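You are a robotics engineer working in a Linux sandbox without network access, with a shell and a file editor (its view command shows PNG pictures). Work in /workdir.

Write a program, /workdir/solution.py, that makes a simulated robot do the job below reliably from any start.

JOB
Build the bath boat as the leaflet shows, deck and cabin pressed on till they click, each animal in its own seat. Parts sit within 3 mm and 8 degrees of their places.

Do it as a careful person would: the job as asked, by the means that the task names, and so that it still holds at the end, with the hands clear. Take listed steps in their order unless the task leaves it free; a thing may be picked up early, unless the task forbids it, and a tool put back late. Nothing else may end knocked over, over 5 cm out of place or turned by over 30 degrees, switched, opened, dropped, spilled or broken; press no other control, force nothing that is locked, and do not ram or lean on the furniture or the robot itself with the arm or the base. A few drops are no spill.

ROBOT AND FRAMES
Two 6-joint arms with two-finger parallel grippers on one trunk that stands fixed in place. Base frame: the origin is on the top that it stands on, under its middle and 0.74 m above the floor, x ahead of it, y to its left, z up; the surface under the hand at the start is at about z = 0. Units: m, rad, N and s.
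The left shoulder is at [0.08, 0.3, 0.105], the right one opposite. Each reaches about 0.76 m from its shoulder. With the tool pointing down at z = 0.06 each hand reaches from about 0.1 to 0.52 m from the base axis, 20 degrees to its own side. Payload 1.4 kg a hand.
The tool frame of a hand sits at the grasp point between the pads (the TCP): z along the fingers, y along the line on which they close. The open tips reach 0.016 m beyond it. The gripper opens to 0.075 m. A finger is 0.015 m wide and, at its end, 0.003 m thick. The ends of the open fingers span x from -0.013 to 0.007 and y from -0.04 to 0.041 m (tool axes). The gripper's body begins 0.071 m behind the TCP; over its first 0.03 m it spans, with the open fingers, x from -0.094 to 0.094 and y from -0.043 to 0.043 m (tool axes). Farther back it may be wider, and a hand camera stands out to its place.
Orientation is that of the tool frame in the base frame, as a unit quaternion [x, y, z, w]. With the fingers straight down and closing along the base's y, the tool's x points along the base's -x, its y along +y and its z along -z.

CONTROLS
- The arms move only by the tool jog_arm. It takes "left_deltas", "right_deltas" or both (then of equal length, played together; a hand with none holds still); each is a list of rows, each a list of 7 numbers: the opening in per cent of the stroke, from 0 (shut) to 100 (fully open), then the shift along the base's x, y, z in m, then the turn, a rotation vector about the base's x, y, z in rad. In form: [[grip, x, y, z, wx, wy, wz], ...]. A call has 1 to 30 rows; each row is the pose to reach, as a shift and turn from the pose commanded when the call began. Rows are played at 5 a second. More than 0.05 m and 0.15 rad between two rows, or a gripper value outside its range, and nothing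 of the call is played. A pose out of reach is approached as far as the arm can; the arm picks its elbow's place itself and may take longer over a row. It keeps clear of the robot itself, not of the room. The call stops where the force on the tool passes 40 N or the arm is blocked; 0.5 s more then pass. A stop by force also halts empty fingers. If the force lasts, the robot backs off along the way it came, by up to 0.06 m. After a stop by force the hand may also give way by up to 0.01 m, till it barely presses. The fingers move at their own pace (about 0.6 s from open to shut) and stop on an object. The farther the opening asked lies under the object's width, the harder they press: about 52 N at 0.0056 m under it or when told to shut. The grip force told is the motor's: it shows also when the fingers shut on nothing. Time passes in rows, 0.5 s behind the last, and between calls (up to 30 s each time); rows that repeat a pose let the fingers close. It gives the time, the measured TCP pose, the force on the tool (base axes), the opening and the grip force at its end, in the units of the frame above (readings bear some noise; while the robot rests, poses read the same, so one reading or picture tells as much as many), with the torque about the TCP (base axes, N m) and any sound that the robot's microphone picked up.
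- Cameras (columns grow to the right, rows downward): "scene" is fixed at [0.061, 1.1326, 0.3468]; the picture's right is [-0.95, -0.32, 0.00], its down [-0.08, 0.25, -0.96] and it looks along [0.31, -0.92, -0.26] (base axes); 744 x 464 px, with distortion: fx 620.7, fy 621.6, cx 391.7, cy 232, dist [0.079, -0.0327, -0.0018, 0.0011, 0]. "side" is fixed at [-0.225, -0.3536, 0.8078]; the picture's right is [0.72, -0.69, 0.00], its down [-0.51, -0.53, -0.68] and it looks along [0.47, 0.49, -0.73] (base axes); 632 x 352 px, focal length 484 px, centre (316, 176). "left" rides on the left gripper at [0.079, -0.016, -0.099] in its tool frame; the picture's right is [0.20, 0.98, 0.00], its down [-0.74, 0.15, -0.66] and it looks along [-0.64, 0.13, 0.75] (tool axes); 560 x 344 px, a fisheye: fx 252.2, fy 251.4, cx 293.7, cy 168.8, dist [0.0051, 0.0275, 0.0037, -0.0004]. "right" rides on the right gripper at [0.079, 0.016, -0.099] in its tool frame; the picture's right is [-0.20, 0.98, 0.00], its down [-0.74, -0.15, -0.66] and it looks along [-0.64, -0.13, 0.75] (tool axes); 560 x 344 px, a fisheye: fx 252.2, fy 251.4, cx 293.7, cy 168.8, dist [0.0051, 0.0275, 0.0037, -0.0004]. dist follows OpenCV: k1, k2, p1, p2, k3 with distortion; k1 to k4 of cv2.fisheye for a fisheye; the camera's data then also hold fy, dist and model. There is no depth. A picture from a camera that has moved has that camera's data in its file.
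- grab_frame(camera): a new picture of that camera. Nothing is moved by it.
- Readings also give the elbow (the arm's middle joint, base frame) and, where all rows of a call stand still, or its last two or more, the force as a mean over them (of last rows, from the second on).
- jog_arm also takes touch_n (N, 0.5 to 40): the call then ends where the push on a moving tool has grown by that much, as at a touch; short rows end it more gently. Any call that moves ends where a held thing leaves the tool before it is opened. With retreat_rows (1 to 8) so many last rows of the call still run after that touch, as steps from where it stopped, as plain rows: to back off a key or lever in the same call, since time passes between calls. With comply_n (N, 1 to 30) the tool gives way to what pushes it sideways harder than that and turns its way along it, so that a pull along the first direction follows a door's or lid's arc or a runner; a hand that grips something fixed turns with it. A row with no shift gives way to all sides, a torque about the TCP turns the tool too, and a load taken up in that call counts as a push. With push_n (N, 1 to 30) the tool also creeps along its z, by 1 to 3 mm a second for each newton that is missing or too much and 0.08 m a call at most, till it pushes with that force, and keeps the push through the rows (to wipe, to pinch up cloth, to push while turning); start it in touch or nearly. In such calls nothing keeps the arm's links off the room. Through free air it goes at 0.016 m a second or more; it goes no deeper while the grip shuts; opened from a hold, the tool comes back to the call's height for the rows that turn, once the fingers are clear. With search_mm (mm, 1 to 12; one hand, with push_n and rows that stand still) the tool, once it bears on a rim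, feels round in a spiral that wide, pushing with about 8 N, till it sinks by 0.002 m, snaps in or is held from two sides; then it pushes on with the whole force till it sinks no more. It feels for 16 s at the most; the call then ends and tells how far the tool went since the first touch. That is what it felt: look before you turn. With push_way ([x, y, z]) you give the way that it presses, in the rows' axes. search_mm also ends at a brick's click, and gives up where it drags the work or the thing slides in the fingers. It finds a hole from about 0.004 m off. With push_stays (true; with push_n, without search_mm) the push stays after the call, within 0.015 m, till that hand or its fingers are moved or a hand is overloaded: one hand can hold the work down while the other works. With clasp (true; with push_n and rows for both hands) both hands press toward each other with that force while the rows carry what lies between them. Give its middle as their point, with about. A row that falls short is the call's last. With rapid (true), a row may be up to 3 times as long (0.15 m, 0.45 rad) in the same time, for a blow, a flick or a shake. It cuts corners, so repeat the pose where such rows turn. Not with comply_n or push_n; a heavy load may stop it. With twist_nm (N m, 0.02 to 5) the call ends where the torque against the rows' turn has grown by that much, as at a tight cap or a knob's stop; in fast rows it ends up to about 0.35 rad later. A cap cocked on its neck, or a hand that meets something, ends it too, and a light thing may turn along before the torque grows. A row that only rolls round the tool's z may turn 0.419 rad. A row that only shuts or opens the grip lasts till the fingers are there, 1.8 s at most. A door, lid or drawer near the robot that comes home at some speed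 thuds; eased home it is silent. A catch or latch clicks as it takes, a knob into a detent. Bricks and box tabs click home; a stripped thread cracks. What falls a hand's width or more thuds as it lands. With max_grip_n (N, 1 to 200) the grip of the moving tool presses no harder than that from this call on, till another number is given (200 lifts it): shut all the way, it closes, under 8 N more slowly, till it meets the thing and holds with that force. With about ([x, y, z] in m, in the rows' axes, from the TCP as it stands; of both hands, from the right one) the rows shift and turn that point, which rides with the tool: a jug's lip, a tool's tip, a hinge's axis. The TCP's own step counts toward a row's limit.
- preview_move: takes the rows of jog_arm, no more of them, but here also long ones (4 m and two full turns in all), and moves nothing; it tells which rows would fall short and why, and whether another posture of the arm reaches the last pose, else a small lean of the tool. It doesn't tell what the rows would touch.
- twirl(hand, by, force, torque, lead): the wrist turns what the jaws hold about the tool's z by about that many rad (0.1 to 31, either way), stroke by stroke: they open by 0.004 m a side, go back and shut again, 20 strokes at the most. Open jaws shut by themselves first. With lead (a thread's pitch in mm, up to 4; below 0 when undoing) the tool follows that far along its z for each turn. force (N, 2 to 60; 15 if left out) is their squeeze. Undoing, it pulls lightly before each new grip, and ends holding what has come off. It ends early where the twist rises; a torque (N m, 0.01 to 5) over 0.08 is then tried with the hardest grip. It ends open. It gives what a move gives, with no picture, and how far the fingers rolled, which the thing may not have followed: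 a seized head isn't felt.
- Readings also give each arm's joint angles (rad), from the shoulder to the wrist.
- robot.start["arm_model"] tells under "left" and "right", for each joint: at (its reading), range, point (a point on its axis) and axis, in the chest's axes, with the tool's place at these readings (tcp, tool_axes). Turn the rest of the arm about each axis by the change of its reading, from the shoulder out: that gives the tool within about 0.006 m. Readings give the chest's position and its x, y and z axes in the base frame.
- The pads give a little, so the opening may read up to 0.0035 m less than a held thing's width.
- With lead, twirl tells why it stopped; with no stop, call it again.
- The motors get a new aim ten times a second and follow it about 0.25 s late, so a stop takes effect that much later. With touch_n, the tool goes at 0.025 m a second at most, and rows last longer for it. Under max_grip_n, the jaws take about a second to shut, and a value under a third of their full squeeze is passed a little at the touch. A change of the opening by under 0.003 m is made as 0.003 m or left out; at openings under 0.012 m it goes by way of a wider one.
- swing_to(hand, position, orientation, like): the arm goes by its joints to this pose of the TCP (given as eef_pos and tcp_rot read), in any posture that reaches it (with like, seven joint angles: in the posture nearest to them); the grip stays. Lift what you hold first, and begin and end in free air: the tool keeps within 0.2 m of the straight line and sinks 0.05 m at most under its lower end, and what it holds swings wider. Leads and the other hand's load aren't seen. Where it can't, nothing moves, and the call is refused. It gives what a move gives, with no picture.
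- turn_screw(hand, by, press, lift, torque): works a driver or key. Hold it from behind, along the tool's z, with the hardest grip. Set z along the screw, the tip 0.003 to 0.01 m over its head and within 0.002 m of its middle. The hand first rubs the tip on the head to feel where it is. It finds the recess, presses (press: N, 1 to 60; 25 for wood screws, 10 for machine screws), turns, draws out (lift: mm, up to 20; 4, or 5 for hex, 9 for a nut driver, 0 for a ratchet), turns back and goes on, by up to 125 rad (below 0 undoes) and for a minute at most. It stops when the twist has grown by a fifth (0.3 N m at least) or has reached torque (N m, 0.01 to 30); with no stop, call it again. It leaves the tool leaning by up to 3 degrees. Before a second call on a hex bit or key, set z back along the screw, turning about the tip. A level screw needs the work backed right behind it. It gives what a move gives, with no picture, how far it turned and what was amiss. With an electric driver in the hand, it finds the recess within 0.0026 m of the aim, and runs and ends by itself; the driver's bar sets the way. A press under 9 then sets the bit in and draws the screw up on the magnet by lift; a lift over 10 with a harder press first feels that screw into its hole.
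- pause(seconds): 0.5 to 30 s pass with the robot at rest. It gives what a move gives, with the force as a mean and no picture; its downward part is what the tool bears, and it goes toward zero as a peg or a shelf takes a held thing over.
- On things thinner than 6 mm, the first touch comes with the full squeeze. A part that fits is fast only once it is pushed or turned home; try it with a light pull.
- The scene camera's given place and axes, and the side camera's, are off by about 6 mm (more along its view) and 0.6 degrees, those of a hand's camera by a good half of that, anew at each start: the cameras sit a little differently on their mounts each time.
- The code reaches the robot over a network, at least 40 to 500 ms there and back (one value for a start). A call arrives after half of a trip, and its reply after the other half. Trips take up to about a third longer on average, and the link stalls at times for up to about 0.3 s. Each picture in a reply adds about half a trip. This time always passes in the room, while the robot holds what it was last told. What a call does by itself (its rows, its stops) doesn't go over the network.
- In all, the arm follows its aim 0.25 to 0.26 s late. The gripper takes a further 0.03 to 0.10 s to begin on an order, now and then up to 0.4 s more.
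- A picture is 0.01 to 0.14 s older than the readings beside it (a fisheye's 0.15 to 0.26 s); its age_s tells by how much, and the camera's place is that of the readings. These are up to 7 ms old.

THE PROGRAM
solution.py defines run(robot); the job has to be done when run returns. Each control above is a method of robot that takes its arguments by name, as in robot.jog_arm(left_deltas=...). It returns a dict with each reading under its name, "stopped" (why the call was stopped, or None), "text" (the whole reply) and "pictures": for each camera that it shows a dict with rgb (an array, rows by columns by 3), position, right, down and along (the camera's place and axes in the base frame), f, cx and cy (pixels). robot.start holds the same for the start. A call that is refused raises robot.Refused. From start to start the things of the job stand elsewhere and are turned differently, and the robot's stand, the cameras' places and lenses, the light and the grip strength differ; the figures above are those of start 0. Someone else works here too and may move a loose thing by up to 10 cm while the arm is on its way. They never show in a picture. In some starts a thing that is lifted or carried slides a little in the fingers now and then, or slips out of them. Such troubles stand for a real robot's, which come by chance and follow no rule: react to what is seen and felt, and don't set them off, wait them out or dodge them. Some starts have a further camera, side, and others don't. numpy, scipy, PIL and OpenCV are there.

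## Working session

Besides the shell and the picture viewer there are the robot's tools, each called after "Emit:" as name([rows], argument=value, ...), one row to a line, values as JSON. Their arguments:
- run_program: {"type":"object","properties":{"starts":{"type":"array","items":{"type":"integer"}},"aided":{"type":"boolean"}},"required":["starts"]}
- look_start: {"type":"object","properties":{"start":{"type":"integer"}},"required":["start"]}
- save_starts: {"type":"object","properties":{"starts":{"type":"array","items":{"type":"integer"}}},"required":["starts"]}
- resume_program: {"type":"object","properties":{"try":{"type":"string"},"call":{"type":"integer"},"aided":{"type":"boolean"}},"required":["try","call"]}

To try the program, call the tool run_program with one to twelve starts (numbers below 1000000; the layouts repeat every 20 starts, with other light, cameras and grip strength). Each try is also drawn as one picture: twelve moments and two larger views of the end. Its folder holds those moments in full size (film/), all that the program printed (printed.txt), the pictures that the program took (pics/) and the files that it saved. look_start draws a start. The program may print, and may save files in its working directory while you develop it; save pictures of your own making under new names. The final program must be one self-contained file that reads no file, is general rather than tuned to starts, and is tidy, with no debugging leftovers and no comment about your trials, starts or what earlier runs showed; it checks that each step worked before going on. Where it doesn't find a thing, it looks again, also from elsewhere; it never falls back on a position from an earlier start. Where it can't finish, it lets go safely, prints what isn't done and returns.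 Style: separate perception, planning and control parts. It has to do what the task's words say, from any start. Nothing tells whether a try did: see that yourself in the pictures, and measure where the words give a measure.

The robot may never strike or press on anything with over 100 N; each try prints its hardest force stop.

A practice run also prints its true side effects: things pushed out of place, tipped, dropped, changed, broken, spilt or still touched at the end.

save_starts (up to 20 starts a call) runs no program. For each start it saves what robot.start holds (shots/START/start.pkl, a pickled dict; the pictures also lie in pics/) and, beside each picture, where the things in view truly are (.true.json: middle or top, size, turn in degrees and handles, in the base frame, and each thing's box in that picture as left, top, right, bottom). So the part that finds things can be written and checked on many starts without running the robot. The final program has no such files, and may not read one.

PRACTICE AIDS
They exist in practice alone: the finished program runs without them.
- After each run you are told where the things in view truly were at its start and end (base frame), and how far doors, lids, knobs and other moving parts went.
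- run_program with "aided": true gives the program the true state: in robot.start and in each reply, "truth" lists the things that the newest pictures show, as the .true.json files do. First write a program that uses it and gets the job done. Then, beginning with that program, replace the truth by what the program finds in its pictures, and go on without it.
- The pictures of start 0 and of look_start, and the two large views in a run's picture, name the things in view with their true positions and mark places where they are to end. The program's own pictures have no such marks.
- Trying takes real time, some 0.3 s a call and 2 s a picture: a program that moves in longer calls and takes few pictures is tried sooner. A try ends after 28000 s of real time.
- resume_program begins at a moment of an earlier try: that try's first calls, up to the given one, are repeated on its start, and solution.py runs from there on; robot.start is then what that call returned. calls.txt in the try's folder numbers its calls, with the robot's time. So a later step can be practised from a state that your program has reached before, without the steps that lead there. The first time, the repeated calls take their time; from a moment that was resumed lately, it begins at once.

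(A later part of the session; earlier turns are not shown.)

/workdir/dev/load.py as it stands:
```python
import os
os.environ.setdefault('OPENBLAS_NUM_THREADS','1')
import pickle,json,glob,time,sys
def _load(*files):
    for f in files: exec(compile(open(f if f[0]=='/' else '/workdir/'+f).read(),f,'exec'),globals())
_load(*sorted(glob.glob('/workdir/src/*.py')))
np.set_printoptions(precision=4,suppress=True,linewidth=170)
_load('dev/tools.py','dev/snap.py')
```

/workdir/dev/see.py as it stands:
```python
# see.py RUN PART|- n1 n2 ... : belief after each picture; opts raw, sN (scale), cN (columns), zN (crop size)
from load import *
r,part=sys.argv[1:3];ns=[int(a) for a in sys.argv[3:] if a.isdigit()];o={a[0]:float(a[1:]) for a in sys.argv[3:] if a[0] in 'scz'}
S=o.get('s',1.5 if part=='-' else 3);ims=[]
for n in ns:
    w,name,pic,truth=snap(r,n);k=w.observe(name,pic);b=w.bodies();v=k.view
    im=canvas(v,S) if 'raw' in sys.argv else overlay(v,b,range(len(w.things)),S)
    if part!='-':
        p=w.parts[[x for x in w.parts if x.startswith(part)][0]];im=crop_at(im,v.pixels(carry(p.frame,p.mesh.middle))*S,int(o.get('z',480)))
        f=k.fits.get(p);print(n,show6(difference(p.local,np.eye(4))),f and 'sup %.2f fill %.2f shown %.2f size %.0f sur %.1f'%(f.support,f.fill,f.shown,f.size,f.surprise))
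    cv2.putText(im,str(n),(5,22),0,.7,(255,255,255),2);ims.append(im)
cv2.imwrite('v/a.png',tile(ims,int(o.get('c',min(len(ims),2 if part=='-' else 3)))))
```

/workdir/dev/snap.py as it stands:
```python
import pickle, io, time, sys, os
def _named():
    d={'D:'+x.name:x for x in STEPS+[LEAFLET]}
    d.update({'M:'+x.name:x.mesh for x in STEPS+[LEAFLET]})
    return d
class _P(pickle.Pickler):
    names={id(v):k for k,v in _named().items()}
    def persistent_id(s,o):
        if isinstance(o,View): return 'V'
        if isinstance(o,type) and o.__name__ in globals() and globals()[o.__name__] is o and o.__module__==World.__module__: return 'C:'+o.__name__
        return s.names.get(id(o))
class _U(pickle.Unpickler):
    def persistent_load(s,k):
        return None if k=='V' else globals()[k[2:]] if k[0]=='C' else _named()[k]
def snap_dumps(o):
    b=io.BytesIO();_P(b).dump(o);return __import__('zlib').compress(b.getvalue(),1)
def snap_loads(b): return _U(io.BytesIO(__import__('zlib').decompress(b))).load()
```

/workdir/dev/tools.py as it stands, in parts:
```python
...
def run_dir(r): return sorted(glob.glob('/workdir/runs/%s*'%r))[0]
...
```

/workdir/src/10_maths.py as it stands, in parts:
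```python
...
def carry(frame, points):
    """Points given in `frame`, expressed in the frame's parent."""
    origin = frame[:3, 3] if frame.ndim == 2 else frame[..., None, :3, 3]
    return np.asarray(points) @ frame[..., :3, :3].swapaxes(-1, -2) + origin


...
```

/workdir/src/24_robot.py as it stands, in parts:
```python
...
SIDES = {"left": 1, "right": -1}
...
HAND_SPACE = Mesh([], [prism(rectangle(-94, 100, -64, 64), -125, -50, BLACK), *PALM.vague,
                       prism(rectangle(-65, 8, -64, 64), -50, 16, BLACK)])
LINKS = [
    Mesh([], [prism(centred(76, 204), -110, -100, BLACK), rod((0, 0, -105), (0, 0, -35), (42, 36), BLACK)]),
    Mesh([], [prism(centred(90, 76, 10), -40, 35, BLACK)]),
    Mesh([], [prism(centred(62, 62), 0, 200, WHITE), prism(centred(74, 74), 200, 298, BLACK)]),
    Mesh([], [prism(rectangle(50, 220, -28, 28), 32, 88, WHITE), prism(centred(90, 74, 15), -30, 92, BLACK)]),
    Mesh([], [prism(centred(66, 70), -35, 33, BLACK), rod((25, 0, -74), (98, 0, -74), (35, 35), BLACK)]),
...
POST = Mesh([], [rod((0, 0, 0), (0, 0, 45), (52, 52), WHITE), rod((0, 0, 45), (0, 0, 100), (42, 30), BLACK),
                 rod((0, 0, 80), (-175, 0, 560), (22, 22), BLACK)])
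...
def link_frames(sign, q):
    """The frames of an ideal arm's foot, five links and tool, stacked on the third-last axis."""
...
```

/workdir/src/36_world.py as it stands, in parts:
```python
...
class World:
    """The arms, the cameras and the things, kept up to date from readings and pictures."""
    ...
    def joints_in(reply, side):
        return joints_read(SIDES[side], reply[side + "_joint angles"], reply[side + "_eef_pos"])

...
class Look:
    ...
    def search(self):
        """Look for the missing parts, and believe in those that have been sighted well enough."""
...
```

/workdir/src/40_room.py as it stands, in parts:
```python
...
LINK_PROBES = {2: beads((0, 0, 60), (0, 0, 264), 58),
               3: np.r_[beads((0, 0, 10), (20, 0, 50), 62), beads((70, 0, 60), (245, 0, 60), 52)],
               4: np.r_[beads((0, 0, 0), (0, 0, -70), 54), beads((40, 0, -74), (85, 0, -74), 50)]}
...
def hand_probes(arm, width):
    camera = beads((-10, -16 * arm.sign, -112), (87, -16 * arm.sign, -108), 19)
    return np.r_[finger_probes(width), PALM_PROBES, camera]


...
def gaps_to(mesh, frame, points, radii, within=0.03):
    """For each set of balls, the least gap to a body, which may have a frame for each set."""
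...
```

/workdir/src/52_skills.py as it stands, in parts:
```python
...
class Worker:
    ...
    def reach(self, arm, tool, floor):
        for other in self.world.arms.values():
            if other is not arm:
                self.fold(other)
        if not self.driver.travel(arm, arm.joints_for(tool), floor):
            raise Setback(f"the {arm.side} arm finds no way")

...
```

```bash
cd /workdir/runs; grep -v "^    #.*NEW" 013_start18/printed.txt | cut -c1-130 | head -48; grep -n "^At" 013_start18/printed.txt | cut -c1-200 | head
```

```text
    #0 s t0 5.0s fits:lea3
    #0 s t0 1.6s fits:lea4
    turn mast 2 [-0.089 -0.005  0.    -0.061 -0.043 -0.04  -0.044 -0.043 -0.04  -0.044 -0.042 -0.098]
    turn lion 5 [-0.059 -0.061 -0.145 -0.213 -0.366  0.    -0.005 -0.014 -0.109 -0.258 -0.361 -0.343]
    berth 8.8 600 [5.5 6.2 7.1]
    == hull NONE
    == ballast l w17 tilt0 r0.41 c0.4
    turn fox 6 [-0.039 -0.042 -0.093 -0.121 -0.141 -0.085  0.    -0.2   -0.361 -0.335 -0.222 -0.078]
    #15 l t65 1.2s fits:cab5,bal5,mas6,fun6,fox5,whe5
    pick error [2.8 3.3 30.2 | -0.7 0.1 -0.2]
    #17 l t70 0.1s fits:cab5,bal5,mas6,fun6,fox5
    pick error [2.1 1.6 18.3 | 0.1 0.2 -0.1]
    #19 l t74 0.3s fits:cab5,bal4,mas6,fun6,fox5
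    pick error [0.2 -1.9 0.1 | -0.0 -0.1 0.2]
    width 0.0172 0.017
    shift ballast 0.6 0.4 0.43 [-0.5 -0.1 -0.7 | -0.0 3.8 -1.0]
    #22 l t77 0.2s fits:cab5,bal4,mas6,fun6,fox5
    in hand [0.9 -0.5 0.1 | 1.6 1.3 1.1]
    shift ballast 17.4 0.47 0.5 [1.5 0.2 -0.3 | 2.6 -2.7 2.0]
    #24 l t82 0.9s fits:hul4,whe5,bal4,lio5,fun6,fun6,fox5,lea4
    shift ballast -7.5 0.49 0.49 [0.2 -0.1 -0.1 | 0.0 -0.3 0.5]
    #26 l t86 0.3s fits:hul4,whe5,bal4,lio5,fun6,fun6,fox5,lea5
    shift ballast -7.7 0.48 0.48 [0.2 -0.2 -0.1 | -0.0 -0.3 0.4]
    #28 l t90 0.3s fits:hul4,whe5,bal4,lio5,fun6,fun6,fox5,lea5
    hover [0.9 -0.8 2.5 | -0.0 -0.1 -0.2] [0.2 0.4 0.5 | 0.4 0.5 0.5]
    shift ballast -7.7 0.48 0.48 [0.2 -0.0 0.0 | 0.1 -0.2 0.6]
    #30 l t95 0.3s fits:hul4,whe5,bal4,lio5,fun6,fun6,fox5,lea6
    hover [-0.8 -0.6 2.5 | 0.1 0.2 0.2] [0.2 0.4 0.5 | 0.4 0.5 0.5]
    shift ballast -7.5 0.46 0.45 [0.2 -0.5 -0.5 | -0.2 -0.3 0.2]
    #32 l t99 0.3s fits:hul4,whe5,bal4,lio5,fun6,fun6,fox5,lea5
    hover [0.4 -1.4 2.3 | -0.0 0.1 0.1] [0.2 0.4 0.5 | 0.4 0.5 0.5]
    shift ballast -7.7 0.48 0.49 [0.2 -0.1 -0.0 | 0.1 -0.1 0.6]
    #34 l t104 0.3s fits:hul4,whe5,bal4,lio5,fun6,fun6,fox5,lea6
    hover [0.0 0.0 3.1 | -0.2 -0.0 -0.3] [0.2 0.4 0.5 | 0.4 0.5 0.5]
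    shift hull -8.0 0.41 0.41 [-0.7 0.7 0.1 | -0.0 0.4 -0.2]
    shift ballast -6.2 0.44 0.45 [-0.2 -0.4 -0.2 | -0.0 0.7 0.3]
    #37 l t110 0.3s fits:hul4,whe5,bal4,lio4,fun6,fun6,fox5,lea5
    enter [1.4 1.0 -5.1 | 0.2 -0.2 -0.1] 0.87
    home -2 [0.9 1.3 -0.2 | 0.4 0.0 -0.1] 3.88 
    #42 l t116 0.5s fits:hul4,bal5,whe5,lio5,fun6,fun6,fox5,lea4
    seated True [2.3 0.8 -1.4 | -1.2 0.7 -0.5]
    #44 l t120 0.4s fits:hul4,bal6,lio5,hoo7,fox5,gir5,fun6,fun6,mas7,cab8 DENIED leaflet
    seated True [2.9 0.4 -1.8 | -6.0 -3.1 -2.5]
    #46 l t125 0.8s fits:hul3,bal5,whe5,dec4,cab6,lio5,mas7,roo5,fun6,lif4,lea5
    seated True [0.9 -0.3 -0.3 | -7.3 0.6 -0.2]
    #48 l t128 0.4s fits:hul4,bal6,whe5,dec5,lio5,mas7,fun6,lif4,lea4
    seated True [0.9 -0.5 1.2 | 2.6 0.5 0.0]
At the ballast: the ballast doesn't sit right.
53:At the ballast: the ballast doesn't sit right.
60:At the ballast: the ballast isn't seen where it was.
78:At the ballast: the ballast isn't seen where it was.
131:At the ballast: the left arm stopped: stopped in row 3 (left hand): the force on the tool passed its limit at 40 N (the readings are from after the stop); the commanded pose is now the measured on
```

```bash
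cd /workdir/dev; python3 see.py 013_start18 ballast 19 22 34 42 44 46 s4 z400 c6 >/dev/null; cp v/a.png v/b.png; python3 see.py 013_start18 ballast 19 22 34 42 44 46 s4 z400 c6 raw | grep sup; python3 -c "
import cv2,numpy as np
a,b=cv2.imread('v/a.png'),cv2.imread('v/b.png');im=np.vstack([a,b]);cv2.imwrite('v/a.png',cv2.resize(im,None,fx=.8,fy=.8,interpolation=cv2.INTER_AREA))"
```

```text
19 [295.4 -40.6 -0.1 | 0.1 -0.0 -136.1] sup 0.46 fill 0.55 shown 1.00 size 2486 sur 6.5
22 [0.3 -0.2 25.8 | -1.8 178.7 2.5] sup 0.40 fill 0.55 shown 0.86 size 2552 sur 10.3
34 [0.5 1.3 26.2 | -1.6 -178.7 1.5] sup 0.48 fill 0.36 shown 0.96 size 2372 sur 0.3
42 [11.5 0.9 2.5 | -0.7 0.6 -0.5] sup 0.52 fill 0.57 shown 0.98 size 2219 sur 4.2
44 [12.0 0.4 2.3 | -6.0 -3.1 -2.5] sup 0.64 fill 0.53 shown 0.94 size 906 sur 4.4
46 [10.0 -0.3 3.8 | -7.3 0.6 -0.2] sup 0.57 fill 0.47 shown 0.85 size 707 sur 3.4
```

View /workdir/dev/v/a.png

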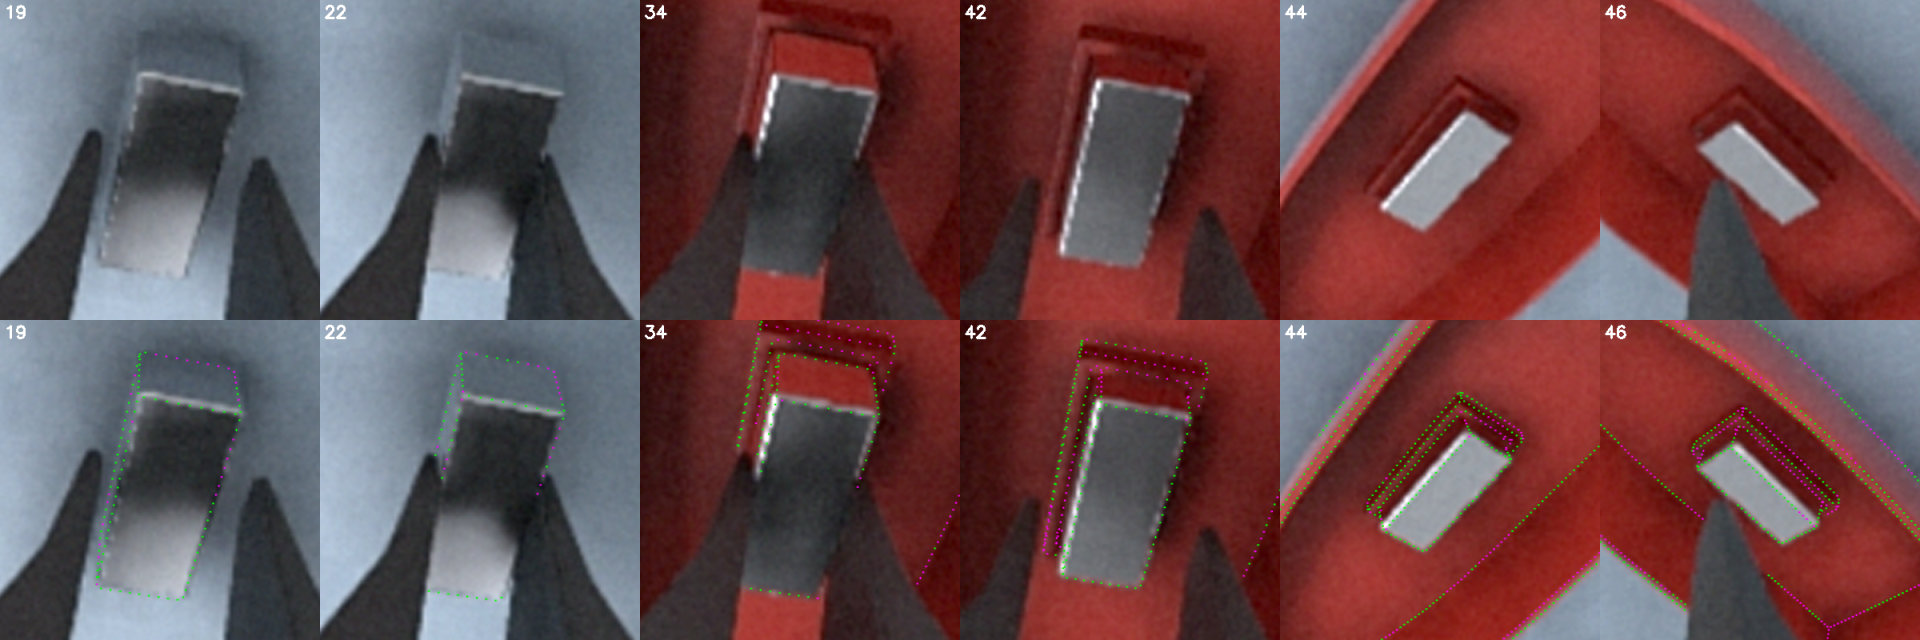

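```bash
cd /workdir/runs; sed -n 53,140p 013_start18/printed.txt | grep -v "shift" | cut -c1-110 | awk 'NR<14 || NR>44'; echo; grep -v "shift\|#.*NEW" 013_start9/printed.txt | cut -c1-120 | sed -n 5,50p
```

```text
At the ballast: the ballast doesn't sit right.
    == ballast l w43 tilt3 r0.30 c0.6
    #53 l t136 0.3s fits:hul3,dec4,bal6,cab5,mas7,lio6
    pick error [-0.7 -2.0 30.5 | -0.4 3.3 -0.2]
    #55 l t139 0.2s fits:hul3,dec4,bal5,mas7,cab4,lio7
    pick error [0.5 -0.8 19.1 | 0.8 1.4 0.2]
    #57 l t143 0.6s fits:hul3,dec4,mas7,cab4 DENIED ballast LOST ballast
At the ballast: the ballast isn't seen where it was.
    #63 l t155 1.4s fits:hul3,whe4,lio5,fun5,mas7,lea5
    #65 l t159 1.1s fits:hul3,whe4,cab5,mas6,gir8,fun7,hoo5
    #68 l t167 0.8s fits:hul4,dec5,roo5,fun6,cab5,mas6
    #70 l t172 0.6s fits:roo5,lif7
    #72 r t177 1.0s fits:hoo6,cab5
    #141 l t372 1.0s fits:dec5,roo2,lif4
    recovered roof [-9.5 2.3 -0.4 | -0.1 -0.0 1.6]
    #144 l t377 1.2s fits:dec4,roo5,lif5
    #147 l t381 1.1s fits:dec4,roo5,lif4,lea4
    #150 r t389 0.8s fits:dec4,lio5,mas6,fun6,roo4,lea4
    #153 r t397 0.9s fits:cab4,gir5,fun6,mas5
    #156 r t405 1.2s fits:
    #158 l t408 0.6s fits:dec5,roo5,lif5,lea5
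    #160 l t411 0.5s fits:dec5,roo5,lif5
    #163 r t420 1.5s fits:
    #165 l t423 0.8s fits:dec5,roo5,lif4,lea5
    #168 l t428 0.6s fits:hul4,dec4,lio5,roo4,lif5,lea4
    #171 l t432 0.5s fits:hul4,dec4,lio5,roo4,lea5
    #175 l t438 0.8s fits:hul4,whe5,dec4,lio6,roo4,lif4,lea4
    #179 l t448 0.6s fits:dec5,roo5,lif5
    #181 l t453 0.4s fits:hul4,dec5,roo5,lio5,lif4
    #184 l t457 0.5s fits:dec5,roo5,lif6
    #187 l t461 0.5s fits:dec5,roo5,lif5
    #191 l t471 1.1s fits:hul3,whe5,lio5,cab4,fun6,mas7,fun6,lea4
    #193 r t477 1.5s fits:hoo5,cab5,hul4,gir5,fox4,fun6,whe4
    #195 l t482 1.0s fits:whe5,cab5,hoo7,fox5,gir5,fun6
    #197 r t488 0.5s fits:hul4,hoo6,gir4,fox4,fun6,fun6,lea5
    #199 r t492 0.7s fits:hul4,hoo6,gir5,lio5,mas6,cab6,fun6
    #201 r t498 2.0s fits:mas6,lio5,fun6,lea5
    #205 l t512 0.6s fits:dec5,roo5,lio6
    #207 l t518 0.7s fits:hul4,dec3,whe4,lio6
    #209 l t521 0.6s fits:hul4,dec4
    #212 r t528 0.8s fits:hoo5,fox5,fun6,gir6
    #215 l t535 0.2s fits:
    #217 r t539 1.1s fits:hul4,dec5,whe5,gir4,fox5,hoo6,fun5,mas7
    recovered hull [-7.1 -2.5 -0.9 | -0.1 0.2 0.5]
    recovered deck [-8.5 -1.3 -2.5 | -0.4 0.1 0.1]
    #219 r t543 1.6s fits:hul3,dec5,hoo6,gir5,cab5,lio5,mas7,fun6,fun5,fox5 DENIED leaflet
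    #222 r t548 1.4s fits:hul3,dec4,hoo6,gir4,cab6,fun4,mas6,fun6,roo5,lea7
At the ballast: the left arm stopped: stopped in row 3 (left hand): the force on the tool passed its limit at 
    recovered hull [-4.8 -2.2 -1.0 | -0.0 0.1 0.3]
    #228 r t559 1.5s fits:hul3,hoo6,gir5,lio5,cab6,mas6,fun6 DENIED leaflet
    #231 r t563 1.3s fits:hul4,hoo6,cab5,lio5,gir7,mas6,fun6 DENIED leaflet
    #234 l t573 0.4s fits:roo5,lif7
    #237 r t579 1.3s fits:hoo3
    #240 r t584 1.8s fits:hoo6,cab5,gir4
    #243 r t593 1.5s fits:hul4,dec4,mas7,lio5,fun6,roo3,lea2
    #246 r t603 1.3s fits:hul4,gir4,dec4,fox5,whe5,fun6,mas7,lio5,fun6,lea5
    #249 r t611 1.4s fits:hul4,gir4,whe5,hoo6,fox5,fun6,dec4,cab6,lio5,lea5

    #14 l t60 0.7s fits:roo4
    #17 l t67 0.6s fits:
    turn giraffe 9 [-0.189 -0.142 -0.137 -0.073 -0.106 -0.144 -0.141 -0.155 -0.11   0.    -0.134 -0.261]
    #19 r t72 1.0s fits:gir4
    #21 r t77 0.8s fits:gir4
    #24 l t86 1.1s fits:roo4
    #27 r t94 0.2s fits:dec5,lea3
    #29 l t97 1.6s fits:roo3
    #31 r t104 1.0s fits:gir4,fox5,lio6,roo4,mas5
    #34 l t113 0.5s fits:
    #36 r t117 0.5s fits:dec5,hoo6,fun5,fun6
    berth 68.0 600 [21.7 22.  22.1]
    == hull l w50 tilt30 r0.55 c1.7 via(0.08,0.08)
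    #46 l t150 0.8s fits:hul3,dec4,whe4,cab6,hoo6,lif6,fun6,bal4,lea4
    pick error [0.5 1.5 73.9 | -0.2 -0.3 -0.5]
    #48 l t154 0.3s fits:hul3,whe4,dec4,hoo5,lif6,cab6,fun6,bal4
    pick error [-2.7 -0.2 63.1 | -0.0 -0.1 -0.1]
    #50 l t159 0.2s fits:hul4,lif5,dec4,whe4,hoo4,fun6,bal3
    pick error [0.9 0.3 2.2 | -0.1 -0.2 -0.1]
    #53 l t165 0.2s fits:hul4,lif6,dec4,whe4,hoo5,fun6,bal3
    pick error [-0.3 1.3 0.9 | -0.2 -0.2 0.0]
    width 0.05 0.05
    #56 l t169 0.3s fits:hul4,lif6,whe4,dec4,hoo5,bal3,fun5
    in hand [0.0 0.1 0.7 | 0.3 -0.1 -0.5]
    #59 l t184 0.7s fits:hul3,cab5,fox6,hoo5,gir3,fun5,lea4
    put [-0.2 0.7 0.1 | 0.3 -0.1 0.2] 5.8
    #65 l t194 0.7s fits:hul3,cab6,fox6,hoo5,gir3,fun5,bal3,lea3
    == ballast l w43 tilt30 r0.54 c1.7
At the ballast: the left arm finds no way.
    == ballast l w43 tilt30 r0.54 c2.5
At the ballast: the left arm finds no way.
    == ballast l w43 tilt30 r0.54 c3.2
    #75 l t226 0.4s fits:hoo4,bal4,cab6,dec3,fun6,whe5,fun6,lif3,lea3
    pick error [-11.9 -11.3 67.3 | -2.5 -2.0 -9.1]
    #77 l t230 0.2s fits:hoo4,bal4,dec3,cab6,fun6,whe5,fun6
    pick error [-2.5 -12.2 65.8 | -3.6 0.1 -8.0]
    #79 l t233 0.3s fits:hoo4,bal4,dec3,cab6,fun5,whe5,fun6,lif4,lea3
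    pick error [-5.7 -17.1 55.5 | -2.4 -0.5 -8.0]
    #81 l t238 0.3s fits:hoo4,bal4,dec3,cab6,fun6,whe5,fun6,lif3,lea3
    pick error [0.9 -16.5 53.8 | -2.2 0.3 -7.1]
    width 0.0 0.0432
At the ballast: the fingers missed the ballast.
    == ballast r w17 tilt30 r0.12 c3.6 via(0.11,-0.10)
    #92 r t257 0.6s fits:hul4,bal6,gir6,lea3
    pick error [-0.5 -0.4 35.8 | -0.8 -0.3 1.4]
    #94 r t261 0.2s fits:hul4,bal6,gir6,lea3
```

```bash
cd /workdir/dev; cat > txt.py <<'E'
# txt.py RUN [a b]: unusual lines of replies
from load import *
import re
L=pickle.load(open(run_dir(sys.argv[1])+'/log.pkl','rb'));a,b=(map(int,sys.argv[2:4]) if len(sys.argv)>2 else (0,9999))
for n,name,kw,r in L:
    if name=='jog_arm' and a<=n<=b:
        x=[l for l in r['text'].splitlines() if not l.startswith(("left_","right_","chest","time","left joints allow","right joints allow"))]
        s=list(kw)[0].split('_')[0]
        if x or len(sys.argv)>2: print(n,s[0],len(kw[s+'_deltas']),r[s+'_eef_pos'],np.delete(r[s+'_joint angles'],2),r[s+'_wrist_force'],[l[:330] for l in x])
E
python3 txt.py 013_start9 | head -8; python3 txt.py 013_start9 73 81; python3 txt.py 013_start18 | head -5;  python3 txt.py 013_start18 220 226; tail -32 ../runs/013_start18/printed.txt | cut -c1-120 | head -20
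```

```text
73 l 20 [0.0849, -0.1965, 0.1162] [1.56  0.649 1.023 1.028 1.805 0.466] [1.0, 6.2, -2.8] ['left hand out of reach, approached as far as the arm can: row 19 (row 19: the arm would meet the other arm; short by 0.017 m and 0.052 rad)']
74 l 4 [0.1134, -0.2108, 0.0875] [1.517 0.696 1.065 0.929 1.868 0.579] [0.5, -0.5, 2.1] ["left hand out of reach, approached as far as the arm can: row 3 (row 3: the arm would meet the robot's body; short by 0.013 m and 0.052 rad)"]
76 l 17 [0.119, -0.2149, 0.0898] [1.506 0.67  1.114 0.862 1.866 0.572] [-0.6, 0.1, 2.4] ["left hand out of reach, approached as far as the arm can: row 14 (row 14: the arm would meet the robot's body; short by 0.005 m and 0.0 rad)"]
78 l 19 [0.1238, -0.2148, 0.0801] [1.501 0.695 1.107 0.866 1.876 0.574] [-1.3, 6.3, -1.9] ['left hand out of reach, approached as far as the arm can: row 14 (row 14: the arm would meet the other arm; short by 0.006 m and 0.017 rad)']
82 l 17 [0.1263, -0.2183, 0.0845] [1.501 0.705 1.077 0.88  1.897 0.6  ] [-0.5, 6.4, -1.2] ['left hand out of reach, approached as far as the arm can: row 15 (row 15: the arm would meet the other arm; short by 0.005 m and 0.0 rad)']
89 l 20 [0.1203, -0.1063, 0.2993] [1.517 0.429 0.621 1.506 1.895 0.375] [-0.2, 0.2, -1.9] ['left hand out of reach, approached as far as the arm can: row 2 (row 2: joint 4 at its end (1 is at the shoulder); short by 0.012 m and 0.017 rad)']
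100 l 20 [0.1164, -0.1021, 0.3108] [1.525 0.4   0.623 1.499 1.895 0.372] [-0.4, 3.9, -4.9] ['left hand out of reach, approached as far as the arm can: row 1 (row 1: the arm would meet the other arm; short by 0.004 m and 0.017 rad)']
101 l 15 [0.0846, 0.1398, 0.213] [ 1.611 -0.541  1.862  1.52   1.986  1.096] [0.8, -0.8, 1.9] ['left hand out of reach, approached as far as the arm can: row 14 (row 14: joint 4 at its end (1 is at the shoulder); short by 0.006 m and 0.017 rad)']
73 l 20 [0.0849, -0.1965, 0.1162] [1.56  0.649 1.023 1.028 1.805 0.466] [1.0, 6.2, -2.8] ['left hand out of reach, approached as far as the arm can: row 19 (row 19: the arm would meet the other arm; short by 0.017 m and 0.052 rad)']
74 l 4 [0.1134, -0.2108, 0.0875] [1.517 0.696 1.065 0.929 1.868 0.579] [0.5, -0.5, 2.1] ["left hand out of reach, approached as far as the arm can: row 3 (row 3: the arm would meet the robot's body; short by 0.013 m and 0.052 rad)"]
76 l 17 [0.119, -0.2149, 0.0898] [1.506 0.67  1.114 0.862 1.866 0.572] [-0.6, 0.1, 2.4] ["left hand out of reach, approached as far as the arm can: row 14 (row 14: the arm would meet the robot's body; short by 0.005 m and 0.0 rad)"]
78 l 19 [0.1238, -0.2148, 0.0801] [1.501 0.695 1.107 0.866 1.876 0.574] [-1.3, 6.3, -1.9] ['left hand out of reach, approached as far as the arm can: row 14 (row 14: the arm would meet the other arm; short by 0.006 m and 0.017 rad)']
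80 l 18 [0.1263, -0.2198, 0.0817] [1.499 0.709 1.079 0.869 1.887 0.588] [-0.4, 4.1, -0.7] []
99 l 15 [0.098, -0.2069, 0.0943] [1.501 0.77  0.892 1.07  1.592 0.021] [-0.8, 5.9, -1.6] ['left hand out of reach, approached as far as the arm can: row 13 (row 13: the arm would meet the other arm; short by 0.038 m and 0.052 rad)']
102 l 16 [0.1766, -0.2007, 0.1361] [ 1.311  0.958  0.372  1.405  1.463 -0.037] [-8.4, 2.6, -4.8] ["left hand out of reach, approached as far as the arm can: row 2 (row 2: the arm can't take that pose from this posture; short by 0.021 m and 0.035 rad)"]
104 r 12 [0.2436, -0.2993, 0.2373] [-0.019 -0.597  1.834  1.306  1.597  0.195] [-1.1, 0.4, -3.2] ['right hand out of reach, approached as far as the arm can: row 11 (row 11: the arm would meet the other arm; short by 0.008 m and 0.0 rad)']
105 l 20 [0.2137, -0.2013, 0.1448] [ 1.258  0.974  0.316  1.393  1.517 -0.03 ] [0.3, -1.8, 0.2] ['left hand out of reach, approached as far as the arm can: row 1 (row 1: the arm would meet the other arm; short by 0.033 m and 0.052 rad)']
106 l 3 [0.2137, -0.2011, 0.1422] [ 1.258  0.974  0.325  1.389  1.517 -0.03 ] [0.7, -2.5, 0.8] ['left hand out of reach, approached as far as the arm can: row 1 (row 1: the arm would meet the other arm; short by 0.015 m and 0.087 rad)']
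220 r 20 [0.2691, 0.1149, 0.2197] [1.042 0.557 0.761 1.438 1.655 1.333] [-2.1, -5.9, -5.9] ['right hand out of reach, approached as far as the arm can: row 1 (row 1: joint 4 at its end (1 is at the shoulder); short by 0.026 m and 0.07 rad)']
221 r 6 [0.226, 0.0752, 0.182] [1.025 0.363 1.199 1.274 1.475 1.009] [2.7, 5.3, 1.8] []
223 l 20 [0.0343, 0.7327, 0.0386] [-1.412  0.244  2.295 -0.374  2.119 -0.18 ] [-0.9, 2.4, 2.6] ['stops so far: 1, the hardest at 40 N', 'stopped in row 3 (left hand): the force on the tool passed its limit at 40 N (the readings are from after the stop); the commanded pose is now the measured one']
224 l 2 [0.0345, 0.7327, 0.0387] [-1.412  0.244  2.295 -0.374  2.119 -0.18 ] [-1.3, 1.6, 1.1] ['stops so far: 1, the hardest at 40 N']
225 l 8 [0.049, 0.7002, 0.0509] [-1.356  0.108  2.368 -0.262  2.155 -0.113] [0.2, 3.4, 0.7] ['stops so far: 1, the hardest at 40 N']
226 r 6 [0.2903, 0.1089, 0.199] [1.019 0.59  0.778 1.438 1.719 1.415] [-3.1, -4.8, -4.7] ['stops so far: 1, the hardest at 40 N']
    self.worker.survey(parts)
    ~~~~~~~~~~~~~~~~~~^^^^^^^
  File "solution.py", line 2487, in survey
    if not views or views[0][0] < 4 or self.visit(views) is None:
                                       ~~~~~~~~~~^^^^^^^
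  File "solution.py", line 2478, in visit
    return self.look(arm)
           ~~~~~~~~~^^^^^
  File "solution.py", line 2464, in look
    look = self.driver.look(arm.side)
  File "solution.py", line 2338, in look
    return self.world.observe(camera, self.robot.grab_frame(camera=camera)["pictures"][camera])
           ~~~~~~~~~~~~~~~~~~^^^^^^^^^^^^^^^^^^^^^^^^^^^^^^^^^^^^^^^^^^^^^^^^^^^^^^^^^^^^^^^^^^
  File "solution.py", line 2885, in _obs
    miss=set(w.missing);t=time.process_time();k=_observe(w,name,pic)
                                                ~~~~~~~~^^^^^^^^^^^^
  File "solution.py", line 1574, in observe
    look.search()
    ~~~~~~~~~~~^^
  File "solution.py", line 1730, in searchTraceback (most recent call last):
  File "/workdir/dev/txt.py", line 9, in <module>
    if x or len(sys.argv)>2: print(n,s[0],len(kw[s+'_deltas']),r[s+'_eef_pos'],np.delete(r[s+'_joint angles'],2),r[s+'_wrist_force'],[l[:330] for l in x])
                             ~~~~~^^^^^^^^^^^^^^^^^^^^^^^^^^^^^^^^^^^^^^^^^^^^^^^^^^^^^^^^^^^^^^^^^^^^^^^^^^^^^^^^^^^^^^^^^^^^^^^^^^^^^^^^^^^^^^^^^^^^^^^^
BrokenPipeError: [Errno 32] Broken pipe
Traceback (most recent call last):
  File "/workdir/dev/txt.py", line 9, in <module>
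    if x or len(sys.argv)>2: print(n,s[0],len(kw[s+'_deltas']),r[s+'_eef_pos'],np.delete(r[s+'_joint angles'],2),r[s+'_wrist_force'],[l[:330] for l in x])
                             ~~~~~^^^^^^^^^^^^^^^^^^^^^^^^^^^^^^^^^^^^^^^^^^^^^^^^^^^^^^^^^^^^^^^^^^^^^^^^^^^^^^^^^^^^^^^^^^^^^^^^^^^^^^^^^^^^^^^^^^^^^^^^
BrokenPipeError: [Errno 32] Broken pipe
```

```bash
cd /workdir/dev; cat > t26.py <<'E'
from load import *
import re
for run in sys.argv[1:]:
    L=pickle.load(open(run_dir(run)+'/log.pkl','rb'));keys=set()
    for n,name,kw,r in L:
        if name!='jog_arm':continue
        m=re.search(r'(left|right) hand out of reach.*row (\d+): ([^;]*); short by ([\d.]+)',r['text'])
        if not m or 'meet' not in m[3]: continue
        keys|=set(r);s=m[1];o='left' if s=='right' else 'right'
        if int(m[2])<len(kw[s+'_deltas'])-4: continue
        F={k:link_frames(SIDES[k],World.joints_in(r,k)) for k in SIDES}
        class A: sign=SIDES[s]
        H=hand_probes(A,r[s+'_width']);P=[('hand',carry(F[s][6],H[:,:3]),H[:,3])]+[(k,carry(F[s][k],p[:,:3]),p[:,3]) for k,p in LINK_PROBES.items()]
        B=[('L%d'%k,LINKS[k],F[o][k]) for k in range(5)]+[('H',HAND_SPACE,F[o][6]),('post',POST,np.eye(4))]
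        g=sorted((round(float(gaps_to(mesh,f,p[None],rad,.2)[0])*1e3),a,b) for a,p,rad in P for b,mesh,f in B)[:3]
        print(n,m[3][19:],m[4],g)
    print([k for k in keys if not k.startswith(('left_','right_'))])
E
python3 t26.py 013_start9 013_start18 | cut -c1-200 | head -30; python3 txt.py 013_start18 2>/dev/null | grep -o "row [0-9]*: [^;]*;" | sed 's/row [0-9]*//' | sort | uniq -c;  python3 txt.py 013_start18 95 99
```

```text
73 the other arm 0.017 [(-18, 4, 'L3'), (-16, 4, 'L2'), (-7, 'hand', 'L2')]
74 the robot's body 0.013 [(-21, 4, 'H'), (-4, 4, 'L2'), (-2, 'hand', 'L2')]
     20 : joint 4 at its end (1 is at the shoulder);
      5 : joint 4, 6 at its end (1 is at the shoulder);
      7 : joint 6 at its end (1 is at the shoulder);
      2 : the arm can't take that pose from this posture;
      2 : the arm is stretched;
      5 : the arm would meet the other arm;
      9 : the arm would meet the robot's body;
96 l 1 [0.531, 0.3439, 0.1599] [-0.129  0.456  1.178  0.963  1.391 -0.288] [-4.3, -0.7, -1.1] []
97 r 15 [0.214, -0.3032, 0.1605] [-0.021 -0.607  2.1    1.285  1.606  0.124] [0.7, 0.6, -0.5] []
98 l 20 [0.3812, -0.066, 0.1517] [ 0.834  0.585  0.993  1.068  1.499 -0.098] [-5.7, 5.5, -2.4] []
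99 l 15 [0.098, -0.2069, 0.0943] [1.501 0.77  0.892 1.07  1.592 0.021] [-0.8, 5.9, -1.6] ['left hand out of reach, approached as far as the arm can: row 13 (row 13: the arm would meet the other arm; short by 0.038 m and 0.052 rad)']Traceback (most recent call last):
  File "/workdir/dev/t26.py", line 15, in <module>
    g=sorted((round(float(gaps_to(mesh,f,p[None],rad,.2)[0])*1e3),a,b) for a,p,rad in P for b,mesh,f in B)[:3]
      ~~~~~~^^^^^^^^^^^^^^^^^^^^^^^^^^^^^^^^^^^^^^^^^^^^^^^^^^^^^^^^^^^^^^^^^^^^^^^^^^^^^^^^^^^^^^^^^^^^^^
TypeError: '<' not supported between instances of 'int' and 'str'
```

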